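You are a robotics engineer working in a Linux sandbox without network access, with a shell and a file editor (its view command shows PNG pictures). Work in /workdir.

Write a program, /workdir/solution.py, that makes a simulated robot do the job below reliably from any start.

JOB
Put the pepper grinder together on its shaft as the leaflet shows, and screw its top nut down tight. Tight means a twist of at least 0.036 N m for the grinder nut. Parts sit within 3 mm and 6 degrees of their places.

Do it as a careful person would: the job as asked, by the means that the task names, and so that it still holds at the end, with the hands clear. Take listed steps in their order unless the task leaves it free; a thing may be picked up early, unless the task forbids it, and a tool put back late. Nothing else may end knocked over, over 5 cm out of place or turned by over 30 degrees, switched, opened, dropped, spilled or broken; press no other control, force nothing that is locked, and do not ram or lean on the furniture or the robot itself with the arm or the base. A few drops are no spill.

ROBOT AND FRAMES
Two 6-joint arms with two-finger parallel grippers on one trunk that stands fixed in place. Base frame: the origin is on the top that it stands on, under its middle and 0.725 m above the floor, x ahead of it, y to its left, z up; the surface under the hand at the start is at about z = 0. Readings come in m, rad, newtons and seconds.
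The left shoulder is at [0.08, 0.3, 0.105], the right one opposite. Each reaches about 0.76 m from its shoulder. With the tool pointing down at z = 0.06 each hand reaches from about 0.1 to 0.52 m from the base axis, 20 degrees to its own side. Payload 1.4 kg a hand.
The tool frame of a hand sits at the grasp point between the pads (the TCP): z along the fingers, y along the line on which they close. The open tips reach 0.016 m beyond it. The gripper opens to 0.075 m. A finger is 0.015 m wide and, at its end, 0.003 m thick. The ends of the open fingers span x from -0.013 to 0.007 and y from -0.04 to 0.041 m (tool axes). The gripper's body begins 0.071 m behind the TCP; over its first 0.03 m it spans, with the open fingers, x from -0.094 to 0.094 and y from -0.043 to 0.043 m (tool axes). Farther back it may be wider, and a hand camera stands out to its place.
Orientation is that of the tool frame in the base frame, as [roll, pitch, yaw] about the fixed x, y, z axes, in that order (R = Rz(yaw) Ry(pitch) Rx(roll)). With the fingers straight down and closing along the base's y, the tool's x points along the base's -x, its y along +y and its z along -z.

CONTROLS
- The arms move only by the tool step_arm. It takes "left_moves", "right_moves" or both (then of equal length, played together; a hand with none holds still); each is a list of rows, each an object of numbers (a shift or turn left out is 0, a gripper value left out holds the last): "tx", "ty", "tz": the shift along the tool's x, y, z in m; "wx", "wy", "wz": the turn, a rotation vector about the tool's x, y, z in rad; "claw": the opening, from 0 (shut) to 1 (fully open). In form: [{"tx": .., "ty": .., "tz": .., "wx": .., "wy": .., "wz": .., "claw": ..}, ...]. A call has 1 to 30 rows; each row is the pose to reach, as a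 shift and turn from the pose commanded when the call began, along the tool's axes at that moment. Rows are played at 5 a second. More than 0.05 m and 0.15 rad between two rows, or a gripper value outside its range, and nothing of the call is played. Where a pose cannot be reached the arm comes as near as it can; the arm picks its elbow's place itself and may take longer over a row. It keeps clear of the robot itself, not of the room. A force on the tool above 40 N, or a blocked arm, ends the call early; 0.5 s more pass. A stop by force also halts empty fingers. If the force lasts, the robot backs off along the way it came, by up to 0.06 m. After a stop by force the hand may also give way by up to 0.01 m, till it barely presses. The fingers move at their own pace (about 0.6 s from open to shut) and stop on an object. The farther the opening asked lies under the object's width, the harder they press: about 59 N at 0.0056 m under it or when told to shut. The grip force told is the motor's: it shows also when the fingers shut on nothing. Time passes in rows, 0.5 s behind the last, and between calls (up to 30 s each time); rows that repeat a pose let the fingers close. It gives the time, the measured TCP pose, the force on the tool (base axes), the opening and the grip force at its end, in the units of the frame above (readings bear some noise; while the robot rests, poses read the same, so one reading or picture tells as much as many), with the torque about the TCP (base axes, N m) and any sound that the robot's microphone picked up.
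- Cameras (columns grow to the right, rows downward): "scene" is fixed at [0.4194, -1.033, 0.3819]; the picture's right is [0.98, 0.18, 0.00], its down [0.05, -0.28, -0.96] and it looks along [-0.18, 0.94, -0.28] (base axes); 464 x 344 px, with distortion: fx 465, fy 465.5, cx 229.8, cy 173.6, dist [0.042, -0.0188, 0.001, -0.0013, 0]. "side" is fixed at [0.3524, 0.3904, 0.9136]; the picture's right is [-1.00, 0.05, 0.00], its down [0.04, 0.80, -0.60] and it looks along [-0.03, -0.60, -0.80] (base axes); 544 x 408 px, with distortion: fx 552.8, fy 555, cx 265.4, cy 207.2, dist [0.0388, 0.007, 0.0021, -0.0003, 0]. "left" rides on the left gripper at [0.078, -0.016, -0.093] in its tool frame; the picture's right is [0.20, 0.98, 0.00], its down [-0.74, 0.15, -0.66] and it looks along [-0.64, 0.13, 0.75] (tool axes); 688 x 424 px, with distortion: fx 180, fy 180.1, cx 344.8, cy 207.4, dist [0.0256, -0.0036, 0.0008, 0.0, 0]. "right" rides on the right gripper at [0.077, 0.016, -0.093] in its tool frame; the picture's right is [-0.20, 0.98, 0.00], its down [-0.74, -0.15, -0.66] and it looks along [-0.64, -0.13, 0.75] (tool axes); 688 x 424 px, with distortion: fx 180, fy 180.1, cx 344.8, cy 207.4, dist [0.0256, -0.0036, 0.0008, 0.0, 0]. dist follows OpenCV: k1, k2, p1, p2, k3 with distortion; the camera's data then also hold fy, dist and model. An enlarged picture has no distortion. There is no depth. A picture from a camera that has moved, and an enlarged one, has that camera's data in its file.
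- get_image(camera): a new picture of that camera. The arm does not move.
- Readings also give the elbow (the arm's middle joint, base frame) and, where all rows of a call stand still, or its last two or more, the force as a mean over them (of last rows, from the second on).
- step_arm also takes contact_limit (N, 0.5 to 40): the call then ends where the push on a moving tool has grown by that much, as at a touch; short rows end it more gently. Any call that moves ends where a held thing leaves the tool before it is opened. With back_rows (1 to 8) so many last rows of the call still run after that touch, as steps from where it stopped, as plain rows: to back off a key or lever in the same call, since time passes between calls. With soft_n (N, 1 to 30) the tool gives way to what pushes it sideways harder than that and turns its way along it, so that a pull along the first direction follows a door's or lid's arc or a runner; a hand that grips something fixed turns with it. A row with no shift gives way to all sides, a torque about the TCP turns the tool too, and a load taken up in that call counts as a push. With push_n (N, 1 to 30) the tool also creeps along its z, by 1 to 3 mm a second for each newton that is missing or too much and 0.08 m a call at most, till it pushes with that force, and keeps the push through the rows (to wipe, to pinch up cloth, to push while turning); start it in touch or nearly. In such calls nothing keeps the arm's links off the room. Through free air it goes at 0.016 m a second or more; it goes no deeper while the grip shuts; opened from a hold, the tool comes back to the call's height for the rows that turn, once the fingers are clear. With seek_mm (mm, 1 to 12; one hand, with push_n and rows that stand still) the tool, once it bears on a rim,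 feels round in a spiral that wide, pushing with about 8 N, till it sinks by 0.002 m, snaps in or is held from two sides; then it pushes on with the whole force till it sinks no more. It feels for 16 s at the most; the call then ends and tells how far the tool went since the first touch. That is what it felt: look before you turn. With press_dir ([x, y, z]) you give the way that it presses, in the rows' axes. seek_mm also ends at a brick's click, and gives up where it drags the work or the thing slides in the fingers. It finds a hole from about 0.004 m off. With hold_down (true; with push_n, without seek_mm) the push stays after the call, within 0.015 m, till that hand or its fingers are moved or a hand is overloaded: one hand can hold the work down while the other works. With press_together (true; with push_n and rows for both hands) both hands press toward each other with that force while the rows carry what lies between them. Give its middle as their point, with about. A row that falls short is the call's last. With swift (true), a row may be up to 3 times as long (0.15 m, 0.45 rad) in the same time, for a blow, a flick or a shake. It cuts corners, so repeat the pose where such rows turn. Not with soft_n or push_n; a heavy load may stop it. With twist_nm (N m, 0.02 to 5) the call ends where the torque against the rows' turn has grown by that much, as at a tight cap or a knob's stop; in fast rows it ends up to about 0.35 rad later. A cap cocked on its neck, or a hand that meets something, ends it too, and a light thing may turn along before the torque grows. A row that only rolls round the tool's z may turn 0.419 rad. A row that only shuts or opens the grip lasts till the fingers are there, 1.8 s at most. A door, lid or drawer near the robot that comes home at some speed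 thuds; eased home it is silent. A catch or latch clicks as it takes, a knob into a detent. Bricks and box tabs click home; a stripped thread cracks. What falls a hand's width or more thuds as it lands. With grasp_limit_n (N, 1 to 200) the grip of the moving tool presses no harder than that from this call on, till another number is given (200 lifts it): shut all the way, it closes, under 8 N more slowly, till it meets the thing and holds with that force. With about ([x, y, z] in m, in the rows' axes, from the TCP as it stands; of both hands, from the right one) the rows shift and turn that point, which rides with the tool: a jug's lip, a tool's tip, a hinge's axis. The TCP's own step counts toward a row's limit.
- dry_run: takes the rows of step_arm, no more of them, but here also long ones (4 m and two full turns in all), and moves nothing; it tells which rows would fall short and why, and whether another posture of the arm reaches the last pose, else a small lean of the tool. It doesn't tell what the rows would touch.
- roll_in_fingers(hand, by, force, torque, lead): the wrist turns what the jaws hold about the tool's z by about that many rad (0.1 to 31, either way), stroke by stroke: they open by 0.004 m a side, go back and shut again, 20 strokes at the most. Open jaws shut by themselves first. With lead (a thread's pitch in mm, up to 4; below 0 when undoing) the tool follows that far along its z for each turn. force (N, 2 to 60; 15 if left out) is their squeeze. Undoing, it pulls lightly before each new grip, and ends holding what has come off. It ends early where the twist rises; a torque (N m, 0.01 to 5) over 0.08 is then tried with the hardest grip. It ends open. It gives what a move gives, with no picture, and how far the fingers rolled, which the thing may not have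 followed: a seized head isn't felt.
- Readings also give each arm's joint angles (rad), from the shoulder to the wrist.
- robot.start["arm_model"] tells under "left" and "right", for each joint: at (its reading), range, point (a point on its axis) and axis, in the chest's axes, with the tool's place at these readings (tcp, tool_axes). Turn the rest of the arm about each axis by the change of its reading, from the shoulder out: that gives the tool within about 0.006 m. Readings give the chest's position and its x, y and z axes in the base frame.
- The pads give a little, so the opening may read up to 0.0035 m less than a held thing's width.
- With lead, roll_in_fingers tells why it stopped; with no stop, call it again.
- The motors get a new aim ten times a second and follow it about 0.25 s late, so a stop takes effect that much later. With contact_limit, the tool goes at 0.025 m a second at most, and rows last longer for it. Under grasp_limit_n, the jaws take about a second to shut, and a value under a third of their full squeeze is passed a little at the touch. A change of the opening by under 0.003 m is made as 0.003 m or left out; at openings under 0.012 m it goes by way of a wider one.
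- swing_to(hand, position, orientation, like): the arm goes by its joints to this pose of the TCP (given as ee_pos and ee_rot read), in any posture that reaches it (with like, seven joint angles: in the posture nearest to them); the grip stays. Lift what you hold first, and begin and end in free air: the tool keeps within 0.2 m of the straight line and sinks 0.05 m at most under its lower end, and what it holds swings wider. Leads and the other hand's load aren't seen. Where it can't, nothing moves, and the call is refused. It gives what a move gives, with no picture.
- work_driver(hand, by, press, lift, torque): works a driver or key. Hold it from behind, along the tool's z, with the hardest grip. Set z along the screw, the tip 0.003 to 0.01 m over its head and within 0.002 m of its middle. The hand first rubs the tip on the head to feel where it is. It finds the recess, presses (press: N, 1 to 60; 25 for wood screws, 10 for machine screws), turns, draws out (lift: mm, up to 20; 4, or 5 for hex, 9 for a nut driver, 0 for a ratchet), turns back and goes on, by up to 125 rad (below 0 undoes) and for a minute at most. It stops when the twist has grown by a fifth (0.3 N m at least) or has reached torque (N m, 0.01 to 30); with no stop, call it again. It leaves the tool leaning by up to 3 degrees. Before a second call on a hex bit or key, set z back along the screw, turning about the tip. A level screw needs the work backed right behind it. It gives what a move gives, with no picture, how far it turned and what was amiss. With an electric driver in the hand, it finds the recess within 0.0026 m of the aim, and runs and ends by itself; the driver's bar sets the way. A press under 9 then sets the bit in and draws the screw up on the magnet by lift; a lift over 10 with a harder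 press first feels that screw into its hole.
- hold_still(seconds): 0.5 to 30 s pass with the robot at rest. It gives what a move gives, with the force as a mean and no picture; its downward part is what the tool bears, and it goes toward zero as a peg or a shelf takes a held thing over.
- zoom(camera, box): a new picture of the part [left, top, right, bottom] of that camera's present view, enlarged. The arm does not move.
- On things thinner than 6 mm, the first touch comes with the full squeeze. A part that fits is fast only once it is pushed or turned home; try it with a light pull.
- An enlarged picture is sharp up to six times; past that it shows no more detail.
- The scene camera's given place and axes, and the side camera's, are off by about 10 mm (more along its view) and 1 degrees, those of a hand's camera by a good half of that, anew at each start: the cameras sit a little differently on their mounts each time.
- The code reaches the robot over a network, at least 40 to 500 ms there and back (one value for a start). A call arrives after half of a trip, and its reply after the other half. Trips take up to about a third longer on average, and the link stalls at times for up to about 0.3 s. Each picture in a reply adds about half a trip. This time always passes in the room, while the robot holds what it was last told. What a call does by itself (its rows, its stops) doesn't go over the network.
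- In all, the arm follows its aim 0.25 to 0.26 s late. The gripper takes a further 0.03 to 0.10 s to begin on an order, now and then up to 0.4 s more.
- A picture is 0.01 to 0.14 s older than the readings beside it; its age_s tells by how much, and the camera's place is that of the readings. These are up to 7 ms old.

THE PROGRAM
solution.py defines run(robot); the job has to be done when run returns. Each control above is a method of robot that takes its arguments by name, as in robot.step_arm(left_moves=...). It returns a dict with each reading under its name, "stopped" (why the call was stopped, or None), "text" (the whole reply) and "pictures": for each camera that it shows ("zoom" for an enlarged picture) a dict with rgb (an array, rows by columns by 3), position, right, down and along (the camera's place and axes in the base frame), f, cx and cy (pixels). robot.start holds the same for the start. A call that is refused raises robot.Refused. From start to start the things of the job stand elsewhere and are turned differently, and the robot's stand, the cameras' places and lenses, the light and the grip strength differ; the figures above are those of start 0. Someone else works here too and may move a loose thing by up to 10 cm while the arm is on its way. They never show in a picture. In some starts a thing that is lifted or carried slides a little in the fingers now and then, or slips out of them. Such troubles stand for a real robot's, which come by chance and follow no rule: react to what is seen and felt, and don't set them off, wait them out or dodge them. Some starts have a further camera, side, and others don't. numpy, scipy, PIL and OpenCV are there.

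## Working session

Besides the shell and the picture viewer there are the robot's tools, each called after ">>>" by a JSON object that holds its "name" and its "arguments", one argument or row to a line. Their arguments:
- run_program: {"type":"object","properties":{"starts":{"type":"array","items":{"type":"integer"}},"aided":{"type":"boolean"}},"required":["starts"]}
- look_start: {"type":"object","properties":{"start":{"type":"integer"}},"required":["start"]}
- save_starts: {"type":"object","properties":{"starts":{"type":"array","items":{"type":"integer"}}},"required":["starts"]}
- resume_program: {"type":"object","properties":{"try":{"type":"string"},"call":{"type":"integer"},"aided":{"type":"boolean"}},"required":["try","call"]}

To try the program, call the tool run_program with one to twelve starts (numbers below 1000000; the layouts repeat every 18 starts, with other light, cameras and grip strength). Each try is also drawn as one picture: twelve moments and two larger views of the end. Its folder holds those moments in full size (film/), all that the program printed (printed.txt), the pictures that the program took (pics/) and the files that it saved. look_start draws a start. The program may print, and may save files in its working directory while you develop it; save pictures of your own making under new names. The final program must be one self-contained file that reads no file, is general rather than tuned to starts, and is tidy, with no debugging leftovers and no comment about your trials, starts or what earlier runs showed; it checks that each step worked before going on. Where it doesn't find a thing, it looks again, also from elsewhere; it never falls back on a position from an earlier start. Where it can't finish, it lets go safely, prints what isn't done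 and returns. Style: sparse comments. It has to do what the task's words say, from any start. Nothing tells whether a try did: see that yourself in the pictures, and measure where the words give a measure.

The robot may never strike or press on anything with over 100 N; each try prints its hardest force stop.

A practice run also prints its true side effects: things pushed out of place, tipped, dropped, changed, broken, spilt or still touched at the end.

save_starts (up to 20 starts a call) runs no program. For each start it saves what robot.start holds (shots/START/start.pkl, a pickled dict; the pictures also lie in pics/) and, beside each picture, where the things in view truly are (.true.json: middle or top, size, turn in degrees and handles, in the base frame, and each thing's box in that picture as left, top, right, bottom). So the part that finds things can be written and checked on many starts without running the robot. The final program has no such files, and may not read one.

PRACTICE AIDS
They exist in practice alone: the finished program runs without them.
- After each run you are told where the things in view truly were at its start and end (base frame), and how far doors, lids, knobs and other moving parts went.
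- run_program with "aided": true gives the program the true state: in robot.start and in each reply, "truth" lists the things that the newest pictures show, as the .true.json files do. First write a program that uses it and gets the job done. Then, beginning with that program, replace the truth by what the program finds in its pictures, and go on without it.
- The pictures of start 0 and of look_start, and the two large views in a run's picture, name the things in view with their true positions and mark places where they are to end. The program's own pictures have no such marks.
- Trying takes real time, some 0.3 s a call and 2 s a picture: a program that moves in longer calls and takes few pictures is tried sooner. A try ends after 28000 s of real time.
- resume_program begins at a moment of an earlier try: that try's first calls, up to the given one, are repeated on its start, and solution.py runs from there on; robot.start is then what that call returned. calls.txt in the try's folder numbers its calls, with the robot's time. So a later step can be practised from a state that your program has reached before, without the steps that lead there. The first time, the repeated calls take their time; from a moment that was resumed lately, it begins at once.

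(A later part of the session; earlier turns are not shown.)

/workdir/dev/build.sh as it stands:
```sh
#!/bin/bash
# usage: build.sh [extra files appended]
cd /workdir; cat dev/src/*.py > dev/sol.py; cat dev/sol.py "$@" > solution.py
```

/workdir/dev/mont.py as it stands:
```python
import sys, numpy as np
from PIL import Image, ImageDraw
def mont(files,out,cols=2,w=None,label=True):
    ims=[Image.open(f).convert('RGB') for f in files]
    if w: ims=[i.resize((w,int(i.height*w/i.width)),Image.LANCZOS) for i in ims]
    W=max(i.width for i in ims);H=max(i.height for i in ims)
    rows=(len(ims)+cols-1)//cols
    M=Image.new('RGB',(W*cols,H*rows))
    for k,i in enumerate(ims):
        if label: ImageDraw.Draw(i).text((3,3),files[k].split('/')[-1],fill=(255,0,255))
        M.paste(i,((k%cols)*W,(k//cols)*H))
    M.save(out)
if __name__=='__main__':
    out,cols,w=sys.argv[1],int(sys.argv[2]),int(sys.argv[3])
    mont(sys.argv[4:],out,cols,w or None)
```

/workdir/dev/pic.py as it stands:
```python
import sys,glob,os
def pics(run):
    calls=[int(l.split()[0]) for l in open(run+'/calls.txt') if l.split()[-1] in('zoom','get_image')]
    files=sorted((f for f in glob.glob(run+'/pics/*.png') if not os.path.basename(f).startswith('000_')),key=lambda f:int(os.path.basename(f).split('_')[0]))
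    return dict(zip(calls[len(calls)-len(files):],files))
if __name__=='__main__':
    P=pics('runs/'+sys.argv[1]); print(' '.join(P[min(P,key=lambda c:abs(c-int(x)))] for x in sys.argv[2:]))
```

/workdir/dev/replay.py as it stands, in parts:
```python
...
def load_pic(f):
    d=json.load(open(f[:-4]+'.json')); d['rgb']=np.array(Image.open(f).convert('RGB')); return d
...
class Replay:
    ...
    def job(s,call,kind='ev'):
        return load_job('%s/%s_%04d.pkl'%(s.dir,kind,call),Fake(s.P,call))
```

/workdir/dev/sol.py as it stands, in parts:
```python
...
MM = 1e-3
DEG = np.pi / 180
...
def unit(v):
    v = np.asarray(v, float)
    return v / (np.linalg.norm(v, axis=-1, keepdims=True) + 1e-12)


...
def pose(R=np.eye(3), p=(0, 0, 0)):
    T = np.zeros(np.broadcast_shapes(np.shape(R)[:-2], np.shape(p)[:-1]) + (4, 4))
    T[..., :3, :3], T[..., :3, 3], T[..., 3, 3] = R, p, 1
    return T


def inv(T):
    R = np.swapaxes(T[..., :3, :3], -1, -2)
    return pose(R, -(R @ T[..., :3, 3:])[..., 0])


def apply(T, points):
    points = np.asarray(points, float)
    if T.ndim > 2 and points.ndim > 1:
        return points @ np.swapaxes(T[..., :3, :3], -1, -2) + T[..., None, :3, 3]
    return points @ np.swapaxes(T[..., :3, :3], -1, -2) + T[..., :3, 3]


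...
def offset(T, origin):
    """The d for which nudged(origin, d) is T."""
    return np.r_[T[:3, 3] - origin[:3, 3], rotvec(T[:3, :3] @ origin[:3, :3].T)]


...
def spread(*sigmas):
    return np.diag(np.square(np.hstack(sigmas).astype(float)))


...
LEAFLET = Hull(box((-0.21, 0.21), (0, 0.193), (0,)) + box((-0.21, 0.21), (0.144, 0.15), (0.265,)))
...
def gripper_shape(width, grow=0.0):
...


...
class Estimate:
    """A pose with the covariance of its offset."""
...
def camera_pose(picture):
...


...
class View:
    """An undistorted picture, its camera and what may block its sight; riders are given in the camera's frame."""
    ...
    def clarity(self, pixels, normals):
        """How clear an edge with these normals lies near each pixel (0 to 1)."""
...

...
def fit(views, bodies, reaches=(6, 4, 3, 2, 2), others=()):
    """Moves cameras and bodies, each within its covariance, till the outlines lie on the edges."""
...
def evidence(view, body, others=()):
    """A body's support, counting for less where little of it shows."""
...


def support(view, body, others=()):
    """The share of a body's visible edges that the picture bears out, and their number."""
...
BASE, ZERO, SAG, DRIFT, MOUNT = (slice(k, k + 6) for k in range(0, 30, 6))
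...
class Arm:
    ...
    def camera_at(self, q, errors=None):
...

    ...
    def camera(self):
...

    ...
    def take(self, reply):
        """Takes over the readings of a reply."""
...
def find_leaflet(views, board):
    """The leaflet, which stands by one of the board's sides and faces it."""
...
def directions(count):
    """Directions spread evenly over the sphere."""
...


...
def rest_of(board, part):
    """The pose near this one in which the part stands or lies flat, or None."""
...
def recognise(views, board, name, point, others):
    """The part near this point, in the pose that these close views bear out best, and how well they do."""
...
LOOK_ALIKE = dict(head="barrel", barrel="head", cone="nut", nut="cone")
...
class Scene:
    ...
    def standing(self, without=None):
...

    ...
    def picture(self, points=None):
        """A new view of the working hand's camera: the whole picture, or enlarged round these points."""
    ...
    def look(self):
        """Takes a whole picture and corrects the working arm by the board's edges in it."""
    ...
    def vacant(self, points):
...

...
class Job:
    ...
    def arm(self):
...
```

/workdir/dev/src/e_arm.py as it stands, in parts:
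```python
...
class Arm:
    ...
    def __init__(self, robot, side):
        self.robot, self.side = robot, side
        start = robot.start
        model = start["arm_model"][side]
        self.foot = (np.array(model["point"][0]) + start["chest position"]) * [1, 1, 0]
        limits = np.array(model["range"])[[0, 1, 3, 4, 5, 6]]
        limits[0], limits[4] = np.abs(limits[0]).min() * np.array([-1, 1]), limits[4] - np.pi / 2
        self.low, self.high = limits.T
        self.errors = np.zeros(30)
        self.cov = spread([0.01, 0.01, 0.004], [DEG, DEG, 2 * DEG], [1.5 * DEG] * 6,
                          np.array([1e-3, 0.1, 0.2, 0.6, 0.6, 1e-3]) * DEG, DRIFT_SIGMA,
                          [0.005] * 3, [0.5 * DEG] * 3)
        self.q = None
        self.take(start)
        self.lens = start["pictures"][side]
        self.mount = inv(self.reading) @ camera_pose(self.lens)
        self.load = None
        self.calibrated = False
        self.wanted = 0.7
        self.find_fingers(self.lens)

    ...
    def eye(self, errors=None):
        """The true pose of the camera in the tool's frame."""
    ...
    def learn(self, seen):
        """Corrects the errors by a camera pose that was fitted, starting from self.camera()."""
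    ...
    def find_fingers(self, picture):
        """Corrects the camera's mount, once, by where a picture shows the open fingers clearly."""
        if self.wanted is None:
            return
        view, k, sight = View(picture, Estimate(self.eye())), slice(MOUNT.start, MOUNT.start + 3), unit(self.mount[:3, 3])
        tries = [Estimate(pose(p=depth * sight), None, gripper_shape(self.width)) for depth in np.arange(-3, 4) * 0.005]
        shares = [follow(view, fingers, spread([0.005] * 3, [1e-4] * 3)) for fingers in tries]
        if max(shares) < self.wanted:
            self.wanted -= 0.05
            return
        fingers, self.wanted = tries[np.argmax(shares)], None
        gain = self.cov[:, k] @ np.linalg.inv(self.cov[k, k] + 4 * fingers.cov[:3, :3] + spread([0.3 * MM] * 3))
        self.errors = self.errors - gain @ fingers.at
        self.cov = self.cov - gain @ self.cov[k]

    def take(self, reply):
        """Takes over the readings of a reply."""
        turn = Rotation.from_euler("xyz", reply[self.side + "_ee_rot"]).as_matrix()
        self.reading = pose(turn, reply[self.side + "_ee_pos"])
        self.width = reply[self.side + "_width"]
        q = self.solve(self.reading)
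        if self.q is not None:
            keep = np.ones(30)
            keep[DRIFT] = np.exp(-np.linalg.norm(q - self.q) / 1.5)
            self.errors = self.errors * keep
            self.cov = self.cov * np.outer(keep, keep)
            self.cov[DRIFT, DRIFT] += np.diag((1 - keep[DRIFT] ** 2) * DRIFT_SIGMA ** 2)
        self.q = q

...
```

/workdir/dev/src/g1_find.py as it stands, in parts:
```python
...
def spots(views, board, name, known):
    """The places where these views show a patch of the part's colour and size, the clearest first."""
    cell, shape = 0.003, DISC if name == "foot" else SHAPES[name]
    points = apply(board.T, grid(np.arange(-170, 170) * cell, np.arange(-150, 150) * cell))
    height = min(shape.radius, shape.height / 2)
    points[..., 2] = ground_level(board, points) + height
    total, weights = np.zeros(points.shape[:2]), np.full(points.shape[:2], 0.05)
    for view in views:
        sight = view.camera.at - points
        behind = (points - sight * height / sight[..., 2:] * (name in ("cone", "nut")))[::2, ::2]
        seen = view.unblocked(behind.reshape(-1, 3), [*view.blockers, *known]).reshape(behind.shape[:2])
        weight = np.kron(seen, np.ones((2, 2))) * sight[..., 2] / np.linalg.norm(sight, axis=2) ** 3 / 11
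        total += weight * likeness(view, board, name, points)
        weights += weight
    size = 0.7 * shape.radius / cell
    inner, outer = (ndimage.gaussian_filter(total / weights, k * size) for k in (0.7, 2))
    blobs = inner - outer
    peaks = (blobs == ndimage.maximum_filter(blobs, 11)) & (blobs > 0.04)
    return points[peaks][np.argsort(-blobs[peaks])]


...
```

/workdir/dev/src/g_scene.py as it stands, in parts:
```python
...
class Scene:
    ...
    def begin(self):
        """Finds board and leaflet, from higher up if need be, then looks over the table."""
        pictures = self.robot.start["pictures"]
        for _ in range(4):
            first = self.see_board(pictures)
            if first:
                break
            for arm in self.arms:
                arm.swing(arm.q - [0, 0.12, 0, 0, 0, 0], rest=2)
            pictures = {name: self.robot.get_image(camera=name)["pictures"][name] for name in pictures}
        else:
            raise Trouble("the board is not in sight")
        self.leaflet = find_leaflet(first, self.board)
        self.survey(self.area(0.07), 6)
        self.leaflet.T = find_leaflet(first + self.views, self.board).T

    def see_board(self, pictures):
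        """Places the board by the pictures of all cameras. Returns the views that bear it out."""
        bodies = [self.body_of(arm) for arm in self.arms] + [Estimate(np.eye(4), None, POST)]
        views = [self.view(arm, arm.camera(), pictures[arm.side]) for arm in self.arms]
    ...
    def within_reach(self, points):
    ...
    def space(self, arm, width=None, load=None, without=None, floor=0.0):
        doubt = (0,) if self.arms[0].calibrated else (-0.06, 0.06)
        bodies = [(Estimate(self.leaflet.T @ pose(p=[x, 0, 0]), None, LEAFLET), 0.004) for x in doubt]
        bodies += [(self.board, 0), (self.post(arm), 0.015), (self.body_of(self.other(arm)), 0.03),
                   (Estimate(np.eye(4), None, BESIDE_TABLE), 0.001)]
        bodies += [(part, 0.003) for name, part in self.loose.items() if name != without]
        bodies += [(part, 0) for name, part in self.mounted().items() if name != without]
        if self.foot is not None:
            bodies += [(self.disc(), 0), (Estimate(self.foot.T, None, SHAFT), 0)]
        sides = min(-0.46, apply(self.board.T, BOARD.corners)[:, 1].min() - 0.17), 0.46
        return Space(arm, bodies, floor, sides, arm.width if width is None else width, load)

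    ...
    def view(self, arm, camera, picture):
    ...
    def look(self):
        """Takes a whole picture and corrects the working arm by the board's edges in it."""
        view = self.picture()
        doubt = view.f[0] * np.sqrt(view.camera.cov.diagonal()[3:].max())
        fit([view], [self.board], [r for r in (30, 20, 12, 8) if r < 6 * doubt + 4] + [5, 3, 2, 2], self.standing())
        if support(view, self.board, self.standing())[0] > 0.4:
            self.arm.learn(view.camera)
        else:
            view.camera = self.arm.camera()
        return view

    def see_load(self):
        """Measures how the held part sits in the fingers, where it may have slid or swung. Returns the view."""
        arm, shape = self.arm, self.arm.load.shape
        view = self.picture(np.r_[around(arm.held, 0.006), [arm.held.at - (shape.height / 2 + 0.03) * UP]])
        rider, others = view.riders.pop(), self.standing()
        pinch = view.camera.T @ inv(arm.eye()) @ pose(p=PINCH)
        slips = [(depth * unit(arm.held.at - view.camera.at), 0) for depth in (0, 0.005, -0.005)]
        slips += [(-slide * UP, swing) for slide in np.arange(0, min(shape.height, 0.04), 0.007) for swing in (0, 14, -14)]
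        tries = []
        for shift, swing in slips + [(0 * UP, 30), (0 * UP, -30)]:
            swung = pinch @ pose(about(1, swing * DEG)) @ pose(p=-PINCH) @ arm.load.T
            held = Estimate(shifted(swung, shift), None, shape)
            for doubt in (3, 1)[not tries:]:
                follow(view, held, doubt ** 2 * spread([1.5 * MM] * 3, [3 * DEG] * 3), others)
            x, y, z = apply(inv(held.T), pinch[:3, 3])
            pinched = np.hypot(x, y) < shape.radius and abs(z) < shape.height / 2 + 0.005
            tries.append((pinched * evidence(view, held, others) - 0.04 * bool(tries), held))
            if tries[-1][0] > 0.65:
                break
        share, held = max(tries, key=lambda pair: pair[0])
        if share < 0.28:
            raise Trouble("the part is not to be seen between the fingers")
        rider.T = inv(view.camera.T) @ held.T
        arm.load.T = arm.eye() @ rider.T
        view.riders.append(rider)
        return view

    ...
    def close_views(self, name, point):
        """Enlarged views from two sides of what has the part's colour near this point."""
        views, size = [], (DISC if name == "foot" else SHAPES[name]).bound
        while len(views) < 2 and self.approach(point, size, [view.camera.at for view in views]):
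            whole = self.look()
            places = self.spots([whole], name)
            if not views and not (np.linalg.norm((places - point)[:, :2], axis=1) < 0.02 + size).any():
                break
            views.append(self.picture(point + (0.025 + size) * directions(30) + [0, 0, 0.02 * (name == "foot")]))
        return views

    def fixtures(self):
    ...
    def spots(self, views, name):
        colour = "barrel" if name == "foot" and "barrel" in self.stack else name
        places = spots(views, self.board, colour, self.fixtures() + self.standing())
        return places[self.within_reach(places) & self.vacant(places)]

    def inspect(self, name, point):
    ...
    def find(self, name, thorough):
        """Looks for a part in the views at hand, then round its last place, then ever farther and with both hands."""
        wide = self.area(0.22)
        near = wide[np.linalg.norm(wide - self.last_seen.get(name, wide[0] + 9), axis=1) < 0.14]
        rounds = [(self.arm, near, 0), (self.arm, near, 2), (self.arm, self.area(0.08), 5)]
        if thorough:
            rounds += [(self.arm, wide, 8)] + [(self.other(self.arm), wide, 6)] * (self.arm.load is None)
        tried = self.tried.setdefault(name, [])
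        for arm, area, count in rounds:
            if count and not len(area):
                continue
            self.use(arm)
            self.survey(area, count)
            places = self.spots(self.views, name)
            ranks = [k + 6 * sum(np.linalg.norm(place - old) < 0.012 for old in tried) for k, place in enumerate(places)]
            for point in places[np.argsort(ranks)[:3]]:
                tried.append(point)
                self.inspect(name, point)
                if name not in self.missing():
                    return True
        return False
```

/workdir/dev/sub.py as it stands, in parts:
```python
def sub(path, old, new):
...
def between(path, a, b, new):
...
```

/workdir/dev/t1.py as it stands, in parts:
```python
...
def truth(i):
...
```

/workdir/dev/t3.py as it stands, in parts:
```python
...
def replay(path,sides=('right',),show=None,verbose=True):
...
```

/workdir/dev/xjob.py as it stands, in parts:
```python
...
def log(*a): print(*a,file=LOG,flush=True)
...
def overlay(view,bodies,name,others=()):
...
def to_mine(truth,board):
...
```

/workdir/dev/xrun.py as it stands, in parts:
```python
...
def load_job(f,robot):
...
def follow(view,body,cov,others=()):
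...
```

```bash
cd /workdir && grep -v "watch\|probe" runs/031_start62/log.txt | cut -c1-230 | awk 'NR<=14 || /collar|MOVED|STOP|not allowed|look /' | head -70; echo; grep -n -B6 -A3 "STOP" runs/031_start65/log.txt | cut -c1-260 | head -40
```

```text
   0   will drop [np.str_('collar'), np.str_('guide')]
   4   look 0.71/149 [-22.24 -10.6    0.42   0.22   0.53   0.29]
   6   look 0.70/169 [10.64 -0.52  2.87  0.27 -0.39 -0.19]
  14 == step cone right  missing ['foot', 'guide', 'head', 'barrel', 'ring', 'cone', 'collar', 'nut'] clock 26 real 31 cpu 6
  21   found foot [ 300.08 -151.78   80.  ] tilt 0 err [-0.3  -0.09 -0.  ] | truth [0.297, -0.127, 0.08] y-45.0 t0 share 0.70
  21 == step cone right  missing ['guide', 'head', 'barrel', 'ring', 'cone', 'collar', 'nut'] clock 38 real 45 cpu 8
  28   found guide [ 221.43 -220.87   19.95] tilt 0 err [ 1.02  0.85 -0.05] | truth [0.217, -0.197, 0.02] y57.0 t0 share 0.76
  28 == step cone right  missing ['head', 'barrel', 'ring', 'cone', 'collar', 'nut'] clock 46 real 61 cpu 13
  36   found head [ 500.56 -202.23   27.4 ] tilt 0 err [ 0.16  1.39 -0.6 ] | truth [0.497, -0.179, 0.028] y-1.0 t0 share 0.77
  36 == step cone right  missing ['barrel', 'ring', 'cone', 'collar', 'nut'] clock 62 real 90 cpu 20
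  44   found barrel [232.83 -38.77  49.4 ] tilt 0 err [ 0.48 -0.06 -0.6 ] | truth [0.229, -0.014, 0.05] y17.0 t0 share 0.77
  44 == step cone right  missing ['ring', 'cone', 'collar', 'nut'] clock 81 real 117 cpu 25
  47   look 0.00/0 [0. 0. 0. 0. 0. 0.]
  50   look 0.00/0 [0. 0. 0. 0. 0. 0.]
  58 == step cone right  missing ['cone', 'collar', 'nut'] clock 112 real 167 cpu 37
  66 == step cone right  missing ['collar', 'nut'] clock 128 real 199 cpu 47
  74   found collar [383.03  -5.53   7.86] tilt 90 err [ 0.7  -0.87 -0.14] | truth [0.379, 0.02, 0.008] y-47.0 t90 share 0.58
 331 == step collar right  missing [] clock 455 real 690 cpu 88
 337   track collar 0.67 moved [-2.1 -1.9  1.2] err [-1.4 -2.7  1. ]
 339   track collar 0.66 moved [ 0.2  0.  -0.6] err [-1.3 -2.7  0.4]
 346 == step collar right load missing [] clock 475 real 713 cpu 93
 350   DROPPED collar [411.69  -1.75 200.98]
 354   look 0.83/143 [-0.07  2.18 -2.37  0.38 -0.12  0.02]
 360 == step collar right load missing [] clock 501 real 743 cpu 99
 364 == step collar right  missing ['collar'] clock 505 real 745 cpu 99
 377   found collar [ 378.95 -148.42   19.86] tilt 90 err [-0.43  0.24 -0.14] | truth [0.376, -0.124, 0.02] y104.0 t90 share 0.73
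 377 == step collar right  missing [] clock 523 real 768 cpu 104
   MOVED 379 grinder leaflet [0.492, 0.068, 0.133] [0.483, 0.065, 0.133] 0
 382   look 0.84/124 [ -3.87 -29.    -2.1   -2.78  -0.63  -1.01]
 384   look 0.83/162 [ 0.87  1.45  0.05  0.09 -0.72  0.07]
 386   look 0.84/165 [-1.82  0.61 -0.06  0.42  0.43 -0.06]
 392 !! trouble <run_path>.Trouble: there is no way to grip the collar width 75.0 shares [] None | truth [0.376, -0.124, 0.02] y104.0 t90
 392 == step collar left  missing ['collar'] clock 559 real 797 cpu 106
 393 == step collar left  missing ['collar'] clock 561 real 798 cpu 106
 405   found collar [ 378.6  -148.28   19.86] tilt 90 err [-0.79  0.38 -0.14] | truth [0.376, -0.124, 0.02] y104.0 t90 share 0.71
 405 == step collar left  missing [] clock 576 real 817 cpu 110
 408 !! trouble <run_path>.Trouble: there is no way to grip the collar width 31.0 shares [] None | truth [0.376, -0.124, 0.02] y104.0 t90
 408 == step collar right  missing ['collar'] clock 586 real 825 cpu 111
 409 == step collar right  missing ['collar'] clock 588 real 826 cpu 111
 420   found collar [ 378.89 -147.88   19.86] tilt 90 err [-0.5   0.78 -0.14] | truth [0.376, -0.124, 0.02] y104.0 t90 share 0.67
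 420 == step collar right  missing [] clock 606 real 847 cpu 116
 422 !! trouble <run_path>.Trouble: there is no way to grip the collar width 75.0 shares [] None | truth [0.376, -0.124, 0.02] y104.0 t90
 422 == step collar left  missing ['collar'] clock 615 real 853 cpu 116
 423 == step collar left  missing ['collar'] clock 616 real 854 cpu 116
 437   found collar [ 379.04 -148.52   19.86] tilt 90 err [-0.34  0.14 -0.14] | truth [0.376, -0.124, 0.02] y104.0 t90 share 0.70
 437 == step collar left  missing [] clock 634 real 876 cpu 121
 440 !! trouble <run_path>.Trouble: there is no way to grip the collar width 31.0 shares [] None | truth [0.376, -0.124, 0.02] y104.0 t90
 440 == step collar right  missing ['collar'] clock 644 real 883 cpu 122
 441 == step collar right  missing ['collar'] clock 646 real 884 cpu 122
 452   found collar [ 379.11 -148.93   19.86] tilt 90 err [-0.27 -0.27 -0.14] | truth [0.376, -0.124, 0.02] y104.0 t90 share 0.69
 452 == step collar right  missing [] clock 660 real 902 cpu 127
 454 !! trouble <run_path>.Trouble: there is no way to grip the collar width 75.0 shares [] None | truth [0.376, -0.124, 0.02] y104.0 t90
 454 == step collar left  missing ['collar'] clock 670 real 908 cpu 127
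 455 == step collar left  missing ['collar'] clock 671 real 909 cpu 127
 468   found collar [ 378.71 -148.81   19.86] tilt 90 err [-0.67 -0.15 -0.14] | truth [0.376, -0.124, 0.02] y104.0 t90 share 0.71
 468 == step collar left  missing [] clock 688 real 929 cpu 132
 471 !! trouble <run_path>.Trouble: there is no way to grip the collar width 31.0 shares [] None | truth [0.376, -0.124, 0.02] y104.0 t90
 471 == step collar right  missing ['collar'] clock 698 real 937 cpu 133
 472 == step collar right  missing ['collar'] clock 700 real 938 cpu 133
 483   found collar [ 378.72 -148.63   19.86] tilt 90 err [-0.66  0.03 -0.14] | truth [0.376, -0.124, 0.02] y104.0 t90 share 0.74
 483 == step collar right  missing [] clock 714 real 959 cpu 138
 485 !! trouble <run_path>.Trouble: there is no way to grip the collar width 75.0 shares [] None | truth [0.376, -0.124, 0.02] y104.0 t90
 485 == step collar left  missing ['collar'] clock 723 real 965 cpu 139
 486 == step collar left  missing ['collar'] clock 725 real 966 cpu 139
 499   found collar [ 378.85 -149.24   19.86] tilt 90 err [-0.54 -0.58 -0.14] | truth [0.376, -0.124, 0.02] y104.0 t90 share 0.72
 499 == step collar left  missing [] clock 742 real 988 cpu 144
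 502 !! trouble <run_path>.Trouble: there is no way to grip the collar width 31.0 shares [] None | truth [0.376, -0.124, 0.02] y104.0 t90
 502 == step collar right  missing ['collar'] clock 752 real 995 cpu 145
 503 == step collar right  missing ['collar'] clock 754 real 996 cpu 145
 514   found collar [ 378.9  -148.59   19.86] tilt 90 err [-0.49  0.07 -0.14] | truth [0.376, -0.124, 0.02] y104.0 t90 share 0.73

139- 435   measure collar above -1.1 beside 1.9 aslant 2.2 [0.54, 0.14] | truth [0.32, -0.05, 0.116] y-162.0 t0 foot [0.32, -0.049, 0.08] y-90.0 t0
140- 435 == step head right  missing [] clock 750 real 1212 cpu 163
141- 435   grip right lean 45
142- 441   track head 0.73 moved [ 0.1 -1.5 -0.3] err [ 0.9 -1.  -0.9]
143- 443   track head 0.74 moved [ 0.5 -0.7  1.4] err [ 1.4 -1.7  0.6]
144- 448   closed 50.5 34 N
145:   STOP 449 stopped in row 4 (right hand): the held thing left the tool; the commanded pose is now the measured one
146- 449 !! trouble <run_path>.Trouble: the arm was stopped width 16.2 shares [0.72, 0.73, 0.73, 0.74] None | truth [0.296, 0.028, 0.028] y-13.0 t0
147-       clock: 772.3 | right_ee_pos: [0.2848, 0.0414, 0.0777] | right_ee_rot: [3.079, 0.791, 2.848] | right_force: [-0.9, -0.1, 0.4] | right_wrist_torque: [-0.01, 0.0, -0.01] | right_width: 0.0162 | right_finger_force: 0.0 | right_joint angles: [1.199, 0.4,
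148- 449 == step head right load missing [] clock 772 real 1235 cpu 164
```

```bash
cd /workdir && grep -v "watch\|probe\|nut gap\|turn " runs/031_start15/log.txt | cut -c1-200 | awk '/head/' | head -60
```

```text
  14 == step cone right  missing ['foot', 'guide', 'head', 'barrel', 'ring', 'cone', 'collar', 'nut'] clock 27 real 33 cpu 6
  21 == step cone right  missing ['guide', 'head', 'barrel', 'ring', 'cone', 'collar', 'nut'] clock 39 real 46 cpu 8
  28 == step cone right  missing ['head', 'barrel', 'ring', 'cone', 'collar', 'nut'] clock 50 real 70 cpu 13
  35   nothing for head [ 553.35 -212.94   27.4 ] truth at [ 549.7  -217.05   28.  ]
  42   nothing for head [ 234.66 -618.55   15.4 ] truth at [ 549.7  -217.05   28.  ]
  49   nothing for head [ 318.71 -708.56   15.4 ] truth at [ 549.7  -217.05   28.  ]
  65   nothing for head [ 357.56 -754.66   15.4 ] truth at [ 549.7  -217.05   28.  ]
  69   nothing for head [358.5   55.78  15.4 ] truth at [ 549.7  -217.05   28.  ]
  77 == step cone right  missing ['head', 'ring', 'cone', 'collar', 'nut'] clock 176 real 299 cpu 73
  84 == step cone right  missing ['head', 'cone', 'collar', 'nut'] clock 198 real 319 cpu 77
  92 == step cone right  missing ['head', 'collar', 'nut'] clock 216 real 345 cpu 86
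 100 == step cone right  missing ['head', 'nut'] clock 239 real 369 cpu 91
 107 == step cone right  missing ['head'] clock 256 real 391 cpu 98
 122 == step cone right load missing ['head'] clock 280 real 430 cpu 99
 159 == step cone right  missing ['head'] clock 335 real 540 cpu 110
 162 == step ring right  missing ['head'] clock 335 real 543 cpu 111
 178 == step ring right load missing ['head'] clock 357 real 567 cpu 112
 209 == step ring right  missing ['head'] clock 395 real 632 cpu 115
 212 == step barrel right  missing ['head'] clock 395 real 635 cpu 115
 227 == step barrel right load missing ['head'] clock 418 real 657 cpu 116
 258 == step barrel right  missing ['head'] clock 457 real 725 cpu 119
 261 == step guide right  missing ['head'] clock 457 real 728 cpu 120
 275 == step guide right load missing ['head'] clock 476 real 748 cpu 121
 281 == step guide right load missing ['head'] clock 487 real 758 cpu 121
 285 == step guide right  missing ['head'] clock 493 real 761 cpu 121
 297 == step guide right  missing ['guide', 'head'] clock 509 real 780 cpu 124
 298 == step guide right  missing ['guide', 'head'] clock 512 real 781 cpu 124
 311 == step guide right  missing ['head'] clock 532 real 805 cpu 130
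 325 == step guide right load missing ['head'] clock 555 real 826 cpu 131
 355 == step guide right  missing ['head'] clock 594 real 891 cpu 133
 358 == step collar right  missing ['head'] clock 594 real 895 cpu 134
 373 == step collar right load missing ['head'] clock 616 real 923 cpu 135
 379 == step collar right load missing ['head'] clock 625 real 933 cpu 136
 383 == step collar right  missing ['head'] clock 630 real 936 cpu 136
 394 == step collar right  missing ['head', 'collar'] clock 641 real 953 cpu 138
 395 == step collar right  missing ['head', 'collar'] clock 644 real 954 cpu 138
 407 == step collar right  missing ['head'] clock 661 real 980 cpu 146
 422 == step collar right load missing ['head'] clock 692 real 1014 cpu 153
 436 == step collar right  missing ['head', 'collar'] clock 723 real 1067 cpu 160
 449 == step collar right  missing ['head'] clock 744 real 1090 cpu 164
 464 == step collar right load missing ['head'] clock 768 real 1129 cpu 167
 477 == step collar right  missing ['head', 'collar'] clock 790 real 1163 cpu 169
 489 == step collar right  missing ['head'] clock 807 real 1186 cpu 174
 503 == step collar right load missing ['head'] clock 827 real 1205 cpu 175
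 525 == step collar right  missing ['head'] clock 855 real 1260 cpu 179
 528 == step head right  missing ['head'] clock 855 real 1264 cpu 180
 535   nothing for head [ 417.14 -766.53   15.4 ] truth at [ 549.7  -217.05   28.  ]
 542   nothing for head [ 341.7  -684.88   15.4 ] truth at [ 549.7  -217.05   28.  ]
 544   nothing for head [ 163.08 -511.4    15.4 ] truth at [ 549.7  -217.05   28.  ]
 564   nothing for head [75.01  0.74 15.4 ] truth at [ 549.7  -217.05   28.  ]
 567   nothing for head [ 40.75 167.84  15.4 ] truth at [ 549.7  -217.05   28.  ]
 575   nothing for head [390.71  28.67  15.4 ] truth at [ 549.7  -217.05   28.  ]
 602   nothing for head [ 253.96 -633.12   15.4 ] truth at [ 549.7  -217.05   28.  ]
 602   nothing for head [ 445.49 -819.15   15.4 ] truth at [ 549.7  -217.05   28.  ]
 608   nothing for head [ 400.36 -779.5    15.4 ] truth at [ 549.7  -217.05   28.  ]
 642   nothing for head [71.93 66.46 15.4 ] truth at [ 549.7  -217.05   28.  ]
 642   nothing for head [ 275.36 -645.54   15.4 ] truth at [ 549.7  -217.05   28.  ]
 648   nothing for head [41.87 91.48 15.4 ] truth at [ 549.7  -217.05   28.  ]
 648 !! trouble <run_path>.Trouble: the head was not found width 75.0 shares [] None | truth [0.527, -0.243, 0.028] y133.0 t0
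 648 == step head left  missing [] clock 1104 real 1579 cpu 246
```

```bash
cd /workdir && sed -n '376,384p' runs/031_start62/calls.txt | cut -c1-160; awk '$1>=648 && $1<=720' runs/031_start15/log.txt | cut -c1-200 | head -20; awk '$1>=65 && $1<=77' runs/031_start15/log.txt | cut -c1-200; python dev/pic.py 031_start15 30 31 32 33 34 35
```

```text
376 522.8 s get_image
377 523.3 s zoom
378 530.2 s step_arm
379 533.4 s step_arm
380 536.8 s step_arm
381 538.1 s step_arm
382 538.2 s get_image
383 540.9 s step_arm
384 541.0 s get_image
 648   nothing for head [41.87 91.48 15.4 ] truth at [ 549.7  -217.05   28.  ]
 648 !! trouble <run_path>.Trouble: the head was not found width 75.0 shares [] None | truth [0.527, -0.243, 0.028] y133.0 t0
 648 == step head left  missing [] clock 1104 real 1579 cpu 246
 649 == step head left  missing [] clock 1112 real 1584 cpu 246
 653    foot 0.79/297 0.56/178 d[ 0.4 -0.2] cam[-0.5 -1.8  1.9]
 657    foot 0.70/134 0.60/186 d[-0.9  0.2] cam[ 0.5 -0.3  0.9]
 661    foot 0.73/187 0.58/172 d[ 0.6 -0.6] cam[-0.5 -0.1  1. ]
 661 !! trouble <run_path>.Trouble: the head is not on the shaft width 75.0 shares [0.2, 0.2, 0.25, 0.12, 0.24, 0.32, 0.09, 0.08] ['0.73/187', '0.58/172'] | truth [0.527, -0.243, 0.028] y133.0 t0
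 661 == step head left  missing ['head'] clock 1128 real 1611 cpu 249
 662 == step head left  missing ['head'] clock 1131 real 1613 cpu 249
 673   found head [ 551.42 -218.81   27.4 ] tilt 0 err [ 1.72 -1.76 -0.6 ] | truth [0.527, -0.243, 0.028] y133.0 t0 share 0.81
 673 == step head left  missing [] clock 1146 real 1637 cpu 253
 675   grip right lean 38
 681   track head 0.78 moved [-1.1  1.4 -0.1] err [ 0.6 -0.4 -0.7]
 683   track head 0.84 moved [-0.   0.7  0.4] err [ 0.6  0.3 -0.2]
 688   closed 49.2 34 N
 690    load 0.86/1 d[ 0.3  0.1 -0.7] 0.3deg
 690 == step head right load missing [] clock 1176 real 1672 cpu 254
 690   mount score 0.99 lean 37 slide 0
 696   watch [ 4.8 -0.1 61.9] true [ 4.  1. 63.] tilt [-0.1 -0. ] 0 load 0.81/1 d[-0.1 -0.   0.1] 0.1deg foot 0.37/321 0.47/45 0.73/316 0.07/47 d[-1.   0.1] cam[ 1.  -1.2 -0.4]
  65   nothing for head [ 357.56 -754.66   15.4 ] truth at [ 549.7  -217.05   28.  ]
  69   nothing for head [358.5   55.78  15.4 ] truth at [ 549.7  -217.05   28.  ]
  77   found barrel [331.45 -89.83  49.4 ] tilt 0 err [ 1.65 -1.58 -0.6 ] | truth [0.309, -0.111, 0.05] y174.0 t0 share 0.72
  77 == step cone right  missing ['head', 'ring', 'cone', 'collar', 'nut'] clock 176 real 299 cpu 73
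runs/031_start15/pics/039_right.png runs/031_start15/pics/040_zoom.png runs/031_start15/pics/040_zoom.png runs/031_start15/pics/044_right.png runs/031_start15/pics/044_right.png runs/031_start15/pics/045_zoom.png
```

```bash
cd /workdir && cat dev/pic.py; python dev/mont.py /tmp/m.png 2 688 runs/031_start15/pics/039_right.png runs/031_start15/pics/040_zoom.png runs/031_start15/pics/044_right.png runs/031_start15/pics/045_zoom.png; cat dev/t42.py | head -40
```

```text
import sys,glob,os
def pics(run):
    calls=[int(l.split()[0]) for l in open(run+'/calls.txt') if l.split()[-1] in('zoom','get_image')]
    files=sorted((f for f in glob.glob(run+'/pics/*.png') if not os.path.basename(f).startswith('000_')),key=lambda f:int(os.path.basename(f).split('_')[0]))
    return dict(zip(calls[len(calls)-len(files):],files))
if __name__=='__main__':
    P=pics('runs/'+sys.argv[1]); print(' '.join(P[min(P,key=lambda c:abs(c-int(x)))] for x in sys.argv[2:]))
"""rank and score of the true spot for each part, on all survey sets"""
__name__='x'
exec(open('/workdir/dev/t41.py').read())
src=open('dev/src/g1_find.py').read(); exec(src[src.index('def spots'):src.index('def directions')].replace('    return points[peaks]','    spots.sc=-np.sort(-blobs[peaks])\n    return points[peaks]'))
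def old():
    for f in sorted(glob.glob('runs/01[67]_start*/data.pkl')):
        D=pickle.load(open(f,'rb'))
        if 'close' not in D: continue
        s=load_job('runs/029_start211/state_0014.pkl',None).scene; s.board=Estimate(D['board'],None,BOARD); s.leaflet.T=D['leaflet']
        V=[unpack(v) for v in D['survey']]
        for v in V: v.blockers[-1].T=D['leaflet']
        yield f.split('start')[1].split('/')[0],s,V,{n:apply(D['M'],D['truth'][v]['centre']) for n,v in NAMES.items() if v in D['truth']}
import itertools
for run,s,views,P in (old() if 'old' in sys.argv else cases()):
    line='%4s'%run
    for n in ("foot", "guide", "head", "barrel", "ring", "cone", "collar", "nut"):
        if n not in P: continue
        colour=n; places=spots(views,s.board,n,s.fixtures()+s.standing()); ok=s.within_reach(places)&s.vacant(places); places,sc=places[ok],spots.sc[ok]
        d=np.linalg.norm((places-P[n])[:,:2],axis=1)
        if len(d) and d.min()<.015+SHAPES[n].radius*.7: k=d.argmin(); line+=' %s %d/%d:%.2f(%.2f)'%(n[:3],k,len(d),sc[k],np.r_[np.delete(sc,k),0].max())
        else: line+=' %s ---NONE/%d-----'%(n[:3],len(d))
        e=Estimate(pose(p=P[n]),None,SHAPES[n])
        if n=='foot': s.foot=e
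        else: s.loose[n]=e
    print(line,flush=True)
```

View /tmp/m.png

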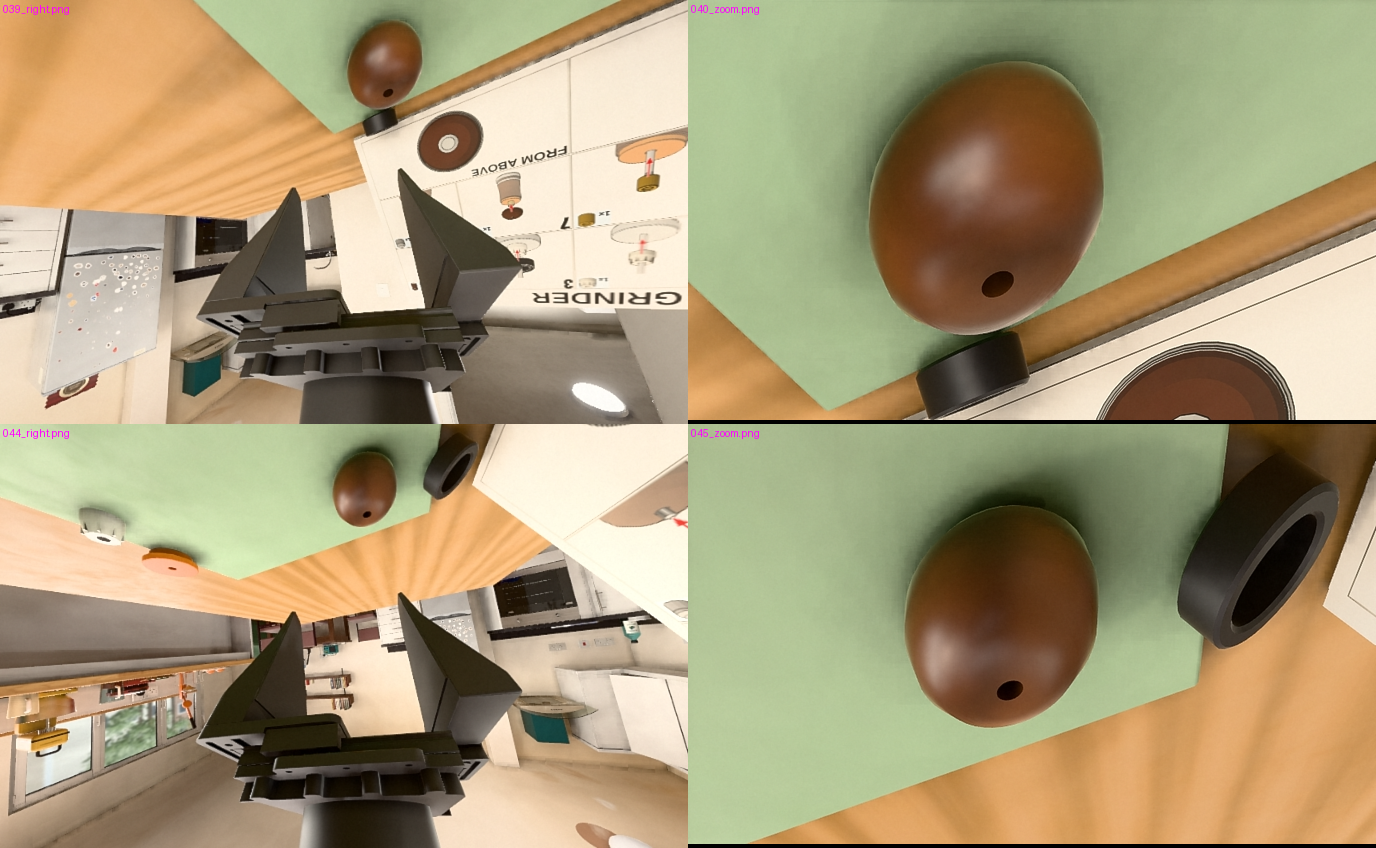

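```bash
cd /workdir && cat dev/t41.py | head -30; cat > dev/t55.py <<'E'
"""replay looks + recognise: RUN STATE name x y z ncalls"""
exec(open('/workdir/dev/replay.py').read())
def goto(sc,R):
    rb=sc.robot; c=min(c for c in R.P if c>rb.n); p=load_pic(R.P[c]); T=camera_pose(p)@inv(sc.arm.mount); s=sc.arm.side
    sc.arm.take({s+'_ee_rot':Rotation.from_matrix(T[:3,:3]).as_euler('xyz'),s+'_ee_pos':T[:3,3],s+'_width':sc.arm.width})
if __name__=='__main__':
    R=Replay(sys.argv[1]); job=R.job(int(sys.argv[2]),'state'); sc=job.scene; name=sys.argv[3]; point=np.array(sys.argv[4:7],float)*1e-3
    print('errors',sc.arm.errors[BASE]*[1e3,1e3,1e3,57,57,57],sc.arm.errors[ZERO]/DEG,sc.arm.errors[MOUNT]*[1e3,1e3,1e3,57,57,57])
    views=[]
    for k in range(2):
        goto(sc,R); c=sc.arm.camera_at(sc.arm.q); w=sc.look(); print('look',support(w,sc.board),offset(sc.arm.camera_at(sc.arm.q),c)*[1e3,1e3,1e3,57,57,57],np.sqrt(sc.arm.camera().cov.diagonal())*[1e3,1e3,1e3,57,57,57])
        views.append(sc.picture(point+.05*directions(30)))
    for n in (name,LOOK_ALIKE.get(name)):
        if n:
            part,share=recognise(views,sc.board,n,point,[sc.board,*sc.standing()]); print(n,share,part.at*1e3,part.axis,rest_of(sc.board,part) is not None,sc.vacant(part.at))
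            for k,v in enumerate(views): overlay(v,[part,sc.board],'/tmp/r_%s%d'%(n,k))
E
python dev/t55.py 031_start15 28 head 553.35 -212.94 27.4
```

```text
exec(open('/workdir/dev/replay.py').read())
S=pickle.load(open('dev/surveys.pkl','rb'))
def cases():
    for run,D in S.items():
        job=load_job('runs/%s/state_%04d.pkl'%(run,D['state']),None); s=job.scene; views=[]
        for f,T,q in D['views']:
            s.arm.q=q; views.append(s.view(s.arm,Estimate(T),load_pic(f)))
        yield run[9:],s,views,D['P']
if __name__=='__main__':
  np.set_printoptions(precision=2,suppress=True)
  for run,s,views,P in cases():
    area=s.area(.1); area=area[ground_level(s.board,area)==0]*[1,1,0]; T=[];B=[]
    for v in views:
        b=board_colour(v,s.board); c=v.colours(area)[v.unblocked(area,v.blockers)]-b; B.append(b)
        if len(c)>8: T.append(np.median(c,0))
    line='%s board %s table %s'%(run,np.median(B,0),np.median(T,0))
    for n in ('guide','collar','head'):
        C=[np.median(v.colours(P[n]+directions(20)*SHAPES[n].radius*[.5,.5,.2]),0)-b for v,b in zip(views,B) if v.unblocked(P[n][None],v.blockers)[0]]
        line+=' %s %s'%(n,np.median(C,0) if C else '-')
    print(line,flush=True)
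errors [ 7.29 22.19  1.71  0.05 -0.4  -0.09] [ 0.02 -0.93  0.03 -3.28 -1.13 -3.06] [-2.4  -1.19 -1.83 -0.29  0.24 -0.52]
look (0.0022644451551182693, 481) [0. 0. 0. 0. 0. 0.] [1.38 1.78 2.3  0.28 0.49 0.34]
look (0.6158406147704145, 460) [ 1.7   0.96 -9.09  0.05  1.07  0.08] [1.05 0.77 1.16 0.21 0.16 0.16]
head 0.4057504378987575 [ 549.65 -217.95   28.69] [-0. -0.  1.] True True
barrel 0.1034615153147336 [ 554.5  -206.65   46.72] [0.08 0.45 0.89] False True
```

```bash
cd /workdir && cat > /tmp/t.py <<'E'
exec(open('/workdir/dev/replay.py').read())
np.set_printoptions(precision=0)
for d in sorted(glob.glob('runs/02[689]_*')+glob.glob('runs/03[01]_*')):
    st=sorted(glob.glob(d+'/state_*.pkl')); sc=load_job(st[-1],None).scene; D=pickle.load(open(d+'/data.pkl','rb')); truth=[e for e in D['events'] if 'truth' in e][0]['truth']
    M=to_mine(truth,sc.board); l=truth['grinder leaflet']; e=apply(inv(sc.leaflet.T)@M,l['centre'])[:2]-[0,.0965]
    dy=(np.arctan2(sc.leaflet.T[1,0],sc.leaflet.T[0,0])/DEG-l['yaw']-np.arctan2(M[1,0],M[0,0])/DEG+180)%360-180
    if np.abs(e).max()>.008 or sc.arms[1].calibrated or '031' in d: print(d[5:],'leaflet err',e*1e3,'%.0f'%dy,' | '.join('%s base %s frame %s'%(a.side[0],a.errors[:3]*1e3,(apply(M,a.foot)-a.foot)[:2]*1e3) for a in sc.arms if a.calibrated))
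E
python /tmp/t.py
```

```text
026_start85 leaflet err [ 2. -1.] 1 r base [-8. -6.  4.] frame [ 2. -7.] | l base [ 9. -7.  1.] frame [-2. -7.]
026_start89 leaflet err [5. 2.] 1 r base [-12.   2.   3.] frame [-0.  3.] | l base [11.  4.  5.] frame [-2.  3.]
026_start96 leaflet err [-1.  3.] 1 r base [ 6. -7. -0.] frame [-3. -5.] | l base [-1. -7.  1.] frame [-1. -5.]
028_start103 leaflet err [-4.  4.] 0 r base [-15.  -0.   3.] frame [-7. -2.] | l base [ 4. -3.  2.] frame [-6. -2.]
028_start104 leaflet err [-1.  2.] -1 r base [-0.  5.  2.] frame [5. 1.] | l base [11. -3.  1.] frame [4. 1.]
028_start107 leaflet err [-2.  1.] 0 r base [-10.  -3.   3.] frame [ 2. -2.] | l base [10.  1.  3.] frame [-1. -2.]
028_start114 leaflet err [ 2. -2.] 0 r base [ 8. -5.  0.] frame [-1. -4.] | l base [-4. -4.  0.] frame [-3. -4.]
028_start96 leaflet err [-1.  3.] 1 r base [ 8. -5.  3.] frame [-3. -3.] | l base [ 0. -3.  4.] frame [-1. -3.]
029_start204 leaflet err [2. 3.] 0 r base [ 11. -11.   2.] frame [ 2. -8.] | l base [ 0. -9.  3.] frame [-0. -8.]
029_start211 leaflet err [ 9. -0.] -1 r base [-13.  -2.   3.] frame [-6. -2.] | l base [ 4. -4.  0.] frame [-6. -2.]
029_start212 leaflet err [-1.  2.] -1 r base [-6.  9.  2.] frame [-0.  4.] | l base [3. 6. 3.] frame [1. 4.]
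030_start227 leaflet err [ 2. -0.] 0 r base [  8. -12.  -3.] frame [-4. -8.] | l base [ -7. -10.   0.] frame [-5. -8.]
030_start233 leaflet err [3. 2.] 0 r base [-12.  -3.   6.] frame [ 0. -2.] | l base [13. -0. -2.] frame [ 1. -2.]
031_start15 leaflet err [ 2. -2.] 1 r base [ 6. 18.  2.] frame [24. 19.] | l base [ 9. 19.  6.] frame [15. 19.]
031_start17 leaflet err [3. 2.] 0 r base [-8.  7.  6.] frame [4. 8.] | l base [12. 11.  1.] frame [-1.  8.]
031_start26 leaflet err [-0. -1.] 2 r base [-21. -24.   2.] frame [-14. -20.]
031_start31 leaflet err [25.  5.] 0 r base [-19.   0.   3.] frame [-11.  -1.] | l base [-1. -1.  0.] frame [-12.  -1.]
031_start58 leaflet err [-1.  1.] 0 r base [-13.  23.  -0.] frame [-21.  21.]
031_start62 leaflet err [-2. -1.] 1 r base [ -4. -28.   2.] frame [  3. -25.] | l base [ -8. -21.  -0.] frame [  3. -25.]
031_start63 leaflet err [-2. -2.] 2 r base [10. -2.  2.] frame [22. -4.]
031_start65 leaflet err [ 1. -5.] -1 r base [ 20. -32.  -1.] frame [  8. -29.]
```

```bash
cd /workdir && cat > /tmp/e.py <<'E'
exec(open('/workdir/dev/sub.py').read())
sub('e_arm.py','spread([0.01, 0.01, 0.004], [DEG','spread([0.018, 0.018, 0.004], [DEG')
between('e_arm.py','''        view, k, sight = View''','''    def take(self''','''        view, sight = View(picture, Estimate(self.eye())), unit(self.mount[:3, 3])
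        tries = [Estimate(pose(p=depth * sight), None, gripper_shape(self.width)) for depth in np.arange(-3, 4) * 0.005]
        shares = [follow(view, fingers, spread([0.005] * 3, [1e-4] * 3)) for fingers in tries]
        if max(shares) < self.wanted:
            self.wanted -= 0.05
            return
        fingers, self.wanted = tries[np.argmax(shares)], None
        self.correct(MOUNT.start, -fingers.at, 4 * fingers.cov[:3, :3] + spread([0.3 * MM] * 3))

    def correct(self, first, change, noise):
        """Takes in a measured change of some of the errors, from the first one on."""
        k = slice(first, first + len(change))
        gain = self.cov[:, k] @ np.linalg.inv(self.cov[k, k] + noise)
        self.errors = self.errors + gain @ change
        self.cov = self.cov - gain @ self.cov[k]

''')
sub('g_scene.py','''        self.leaflet.T = find_leaflet(first + self.views, self.board).T
''','''        self.leaflet.T = find_leaflet(first + self.views, self.board).T
        # Both arms stand on one trunk.
        right, left = self.arms
        left.correct(BASE.start, right.errors[:2] - left.errors[:2], spread(0.018, 0.005))
''')
sub('g_scene.py','''        doubt = (0,) if self.arms[0].calibrated else (-0.06, 0.06)
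        bodies = [(Estimate(self.leaflet.T @ pose(p=[x, 0, 0]), None, LEAFLET), 0.004) for x in doubt]
''','''        doubt, room = ((0,), 0.004 if arm.calibrated else 0.03) if self.arms[0].calibrated else ((-0.06, 0.06), 0.015)
        bodies = [(Estimate(self.leaflet.T @ pose(p=[x, 0, 0]), None, LEAFLET), room) for x in doubt]
''')
between('g_scene.py','''        view = self.picture()
        doubt = view.f[0]''','''    def see_load''','''        view, tries = self.picture(), []
        doubt = view.f[0] * np.sqrt(view.camera.cov.diagonal()[3:].max())
        for farthest in (6 * doubt + 4, 30):
            view.camera = self.arm.camera()
            fit([view], [self.board], [r for r in (30, 20, 12, 8) if r <= farthest] + [5, 3, 2, 2], self.standing())
            tries.append((evidence(view, self.board, self.standing()) - 0.05 * len(tries), view.camera))
            if tries[-1][0] > 0.65:
                break
        share, view.camera = max(tries, key=lambda pair: pair[0])
        if share > 0.4:
            self.arm.learn(view.camera)
        else:
            view.camera = self.arm.camera()
        return view

''')
sub('g1_find.py','''of the part's colour and size, the clearest first."""''','''of the part's colour and size, and how clearly."""''')
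sub('g1_find.py','return points[peaks][np.argsort(-blobs[peaks])]','return points[peaks], blobs[peaks]')
sub('g_scene.py','''        places = spots(views, self.board, colour, self.fixtures() + self.standing())
        return places[self.within_reach(places) & self.vacant(places)]
''','''        places, clarity = spots(views, self.board, colour, self.fixtures() + self.standing())
        possible = self.within_reach(places) & self.vacant(places)
        return places[possible], clarity[possible]
''')
sub('g_scene.py','places = self.spots([whole], name)','places, _ = self.spots([whole], name)')
between('g_scene.py','''            places = self.spots(self.views, name)''','''                tried.append(point)''','''            places, clarity = self.spots(self.views, name)
            for old in tried:
                clarity[np.linalg.norm(places - old, axis=1) < 0.015] *= 0.35
            for point in places[np.argsort(-clarity)[:3]]:
''')
E
python /tmp/e.py && bash dev/build.sh dev/xjob.py dev/xrun.py && python dev/lint.py; python dev/t55.py 031_start15 28 head 553.35 -212.94 27.4
```

```text
undefined []
unused []
unread attrs []
unknown attrs ['Refused', 'as_matrix', 'as_rotvec', 'choice', 'default_rng', 'dijkstra', 'equations', 'from_euler', 'from_matrix', 'from_rotvec', 'get_image', 'neighbors', 'simplices', 'start', 'step_arm', 'uniform']
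lines 2130 long []
errors [ 7.29 22.19  1.71  0.05 -0.4  -0.09] [ 0.02 -0.93  0.03 -3.28 -1.13 -3.06] [-2.4  -1.19 -1.83 -0.29  0.24 -0.52]
look (0.8275550331953617, 546) [-3.19  2.17 -9.75  0.13  2.09  0.16] [1.17 0.76 1.14 0.17 0.13 0.15]
look (0.6595011541715131, 468) [ 2.59  0.74 -5.16  0.09 -0.01 -0.13] [0.97 0.71 0.84 0.17 0.14 0.15]
head 0.7065016154046475 [ 548.33 -216.53   28.65] [ 0.01 -0.    1.  ] True True
barrel 0.18953886606090906 [ 546.99 -213.8    47.93] [-0.12  0.04  0.99] True True
```

```bash
cd /workdir && python - <<'E'
import glob,re,numpy as np
for d in sorted(glob.glob('runs/029_*')+glob.glob('runs/03[01]_*')):
    out=[]
    for l in open(d+'/log.txt'):
        m=re.match(r'\s*(\d+)\s+look (\S+)/(\d+) \[(.*)\]',l)
        if m and int(m[1])>14:
            v=np.array(m[4].split(),float)
            if np.linalg.norm(v[:3])>5 or (float(m[2])<.55 and int(m[3])>30): out.append('%s:%s/%s %.0fmm %.1f°'%(m[1],m[2],m[3],np.linalg.norm(v[:3]),np.linalg.norm(v[3:])))
    print(d[5:],' | '.join(out[:7]),len(out))
E
head -8 runs/031_start15/log.txt | cut -c1-150
```

```text
029_start201  0
029_start202  0
029_start204  0
029_start206  0
029_start207  0
029_start210  0
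029_start211  0
029_start212  0
030_start216  0
030_start217  0
030_start218  0
030_start221  0
030_start223  0
030_start226  0
030_start227 347:0.86/156 7mm 1.8° 1
030_start233 137:0.84/136 6mm 1.6° 1
031_start15 30:0.02/469 0mm 0.0° | 34:0.66/422 9mm 1.1° | 612:0.77/150 22mm 1.9° 3
031_start17 196:0.83/127 6mm 1.5° 1
031_start26  0
031_start31  0
031_start58  0
031_start62 382:0.84/124 29mm 3.0° 1
031_start63  0
031_start65  0
   0   will drop [np.str_('collar'), np.str_('guide')]
   4   look 0.73/178 [32.16  8.1  -6.17  0.43  0.58  0.93]
   6   look 0.69/142 [-10.48 -10.63  -1.37  -1.39   0.07  -0.85]
   8   look 0.75/151 [ 1.66  2.84 -0.24  0.61 -0.66 -0.07]
  12   look 0.72/131 [-2.31  7.95  0.34 -0.07 -0.3  -0.48]
  14   look 0.72/175 [-1.14 -1.73 -5.53  0.14  1.97 -0.37]
  14 == step cone right  missing ['foot', 'guide', 'head', 'barrel', 'ring', 'cone', 'collar', 'nut'] clock 27 real 33 cpu 6
  21   found foot [ 389.05 -174.43   80.  ] tilt 0 err [-1.01 -0.06 -0.  ] | truth [0.368, -0.198, 0.08] y-45.0 t0 share 0.73
```

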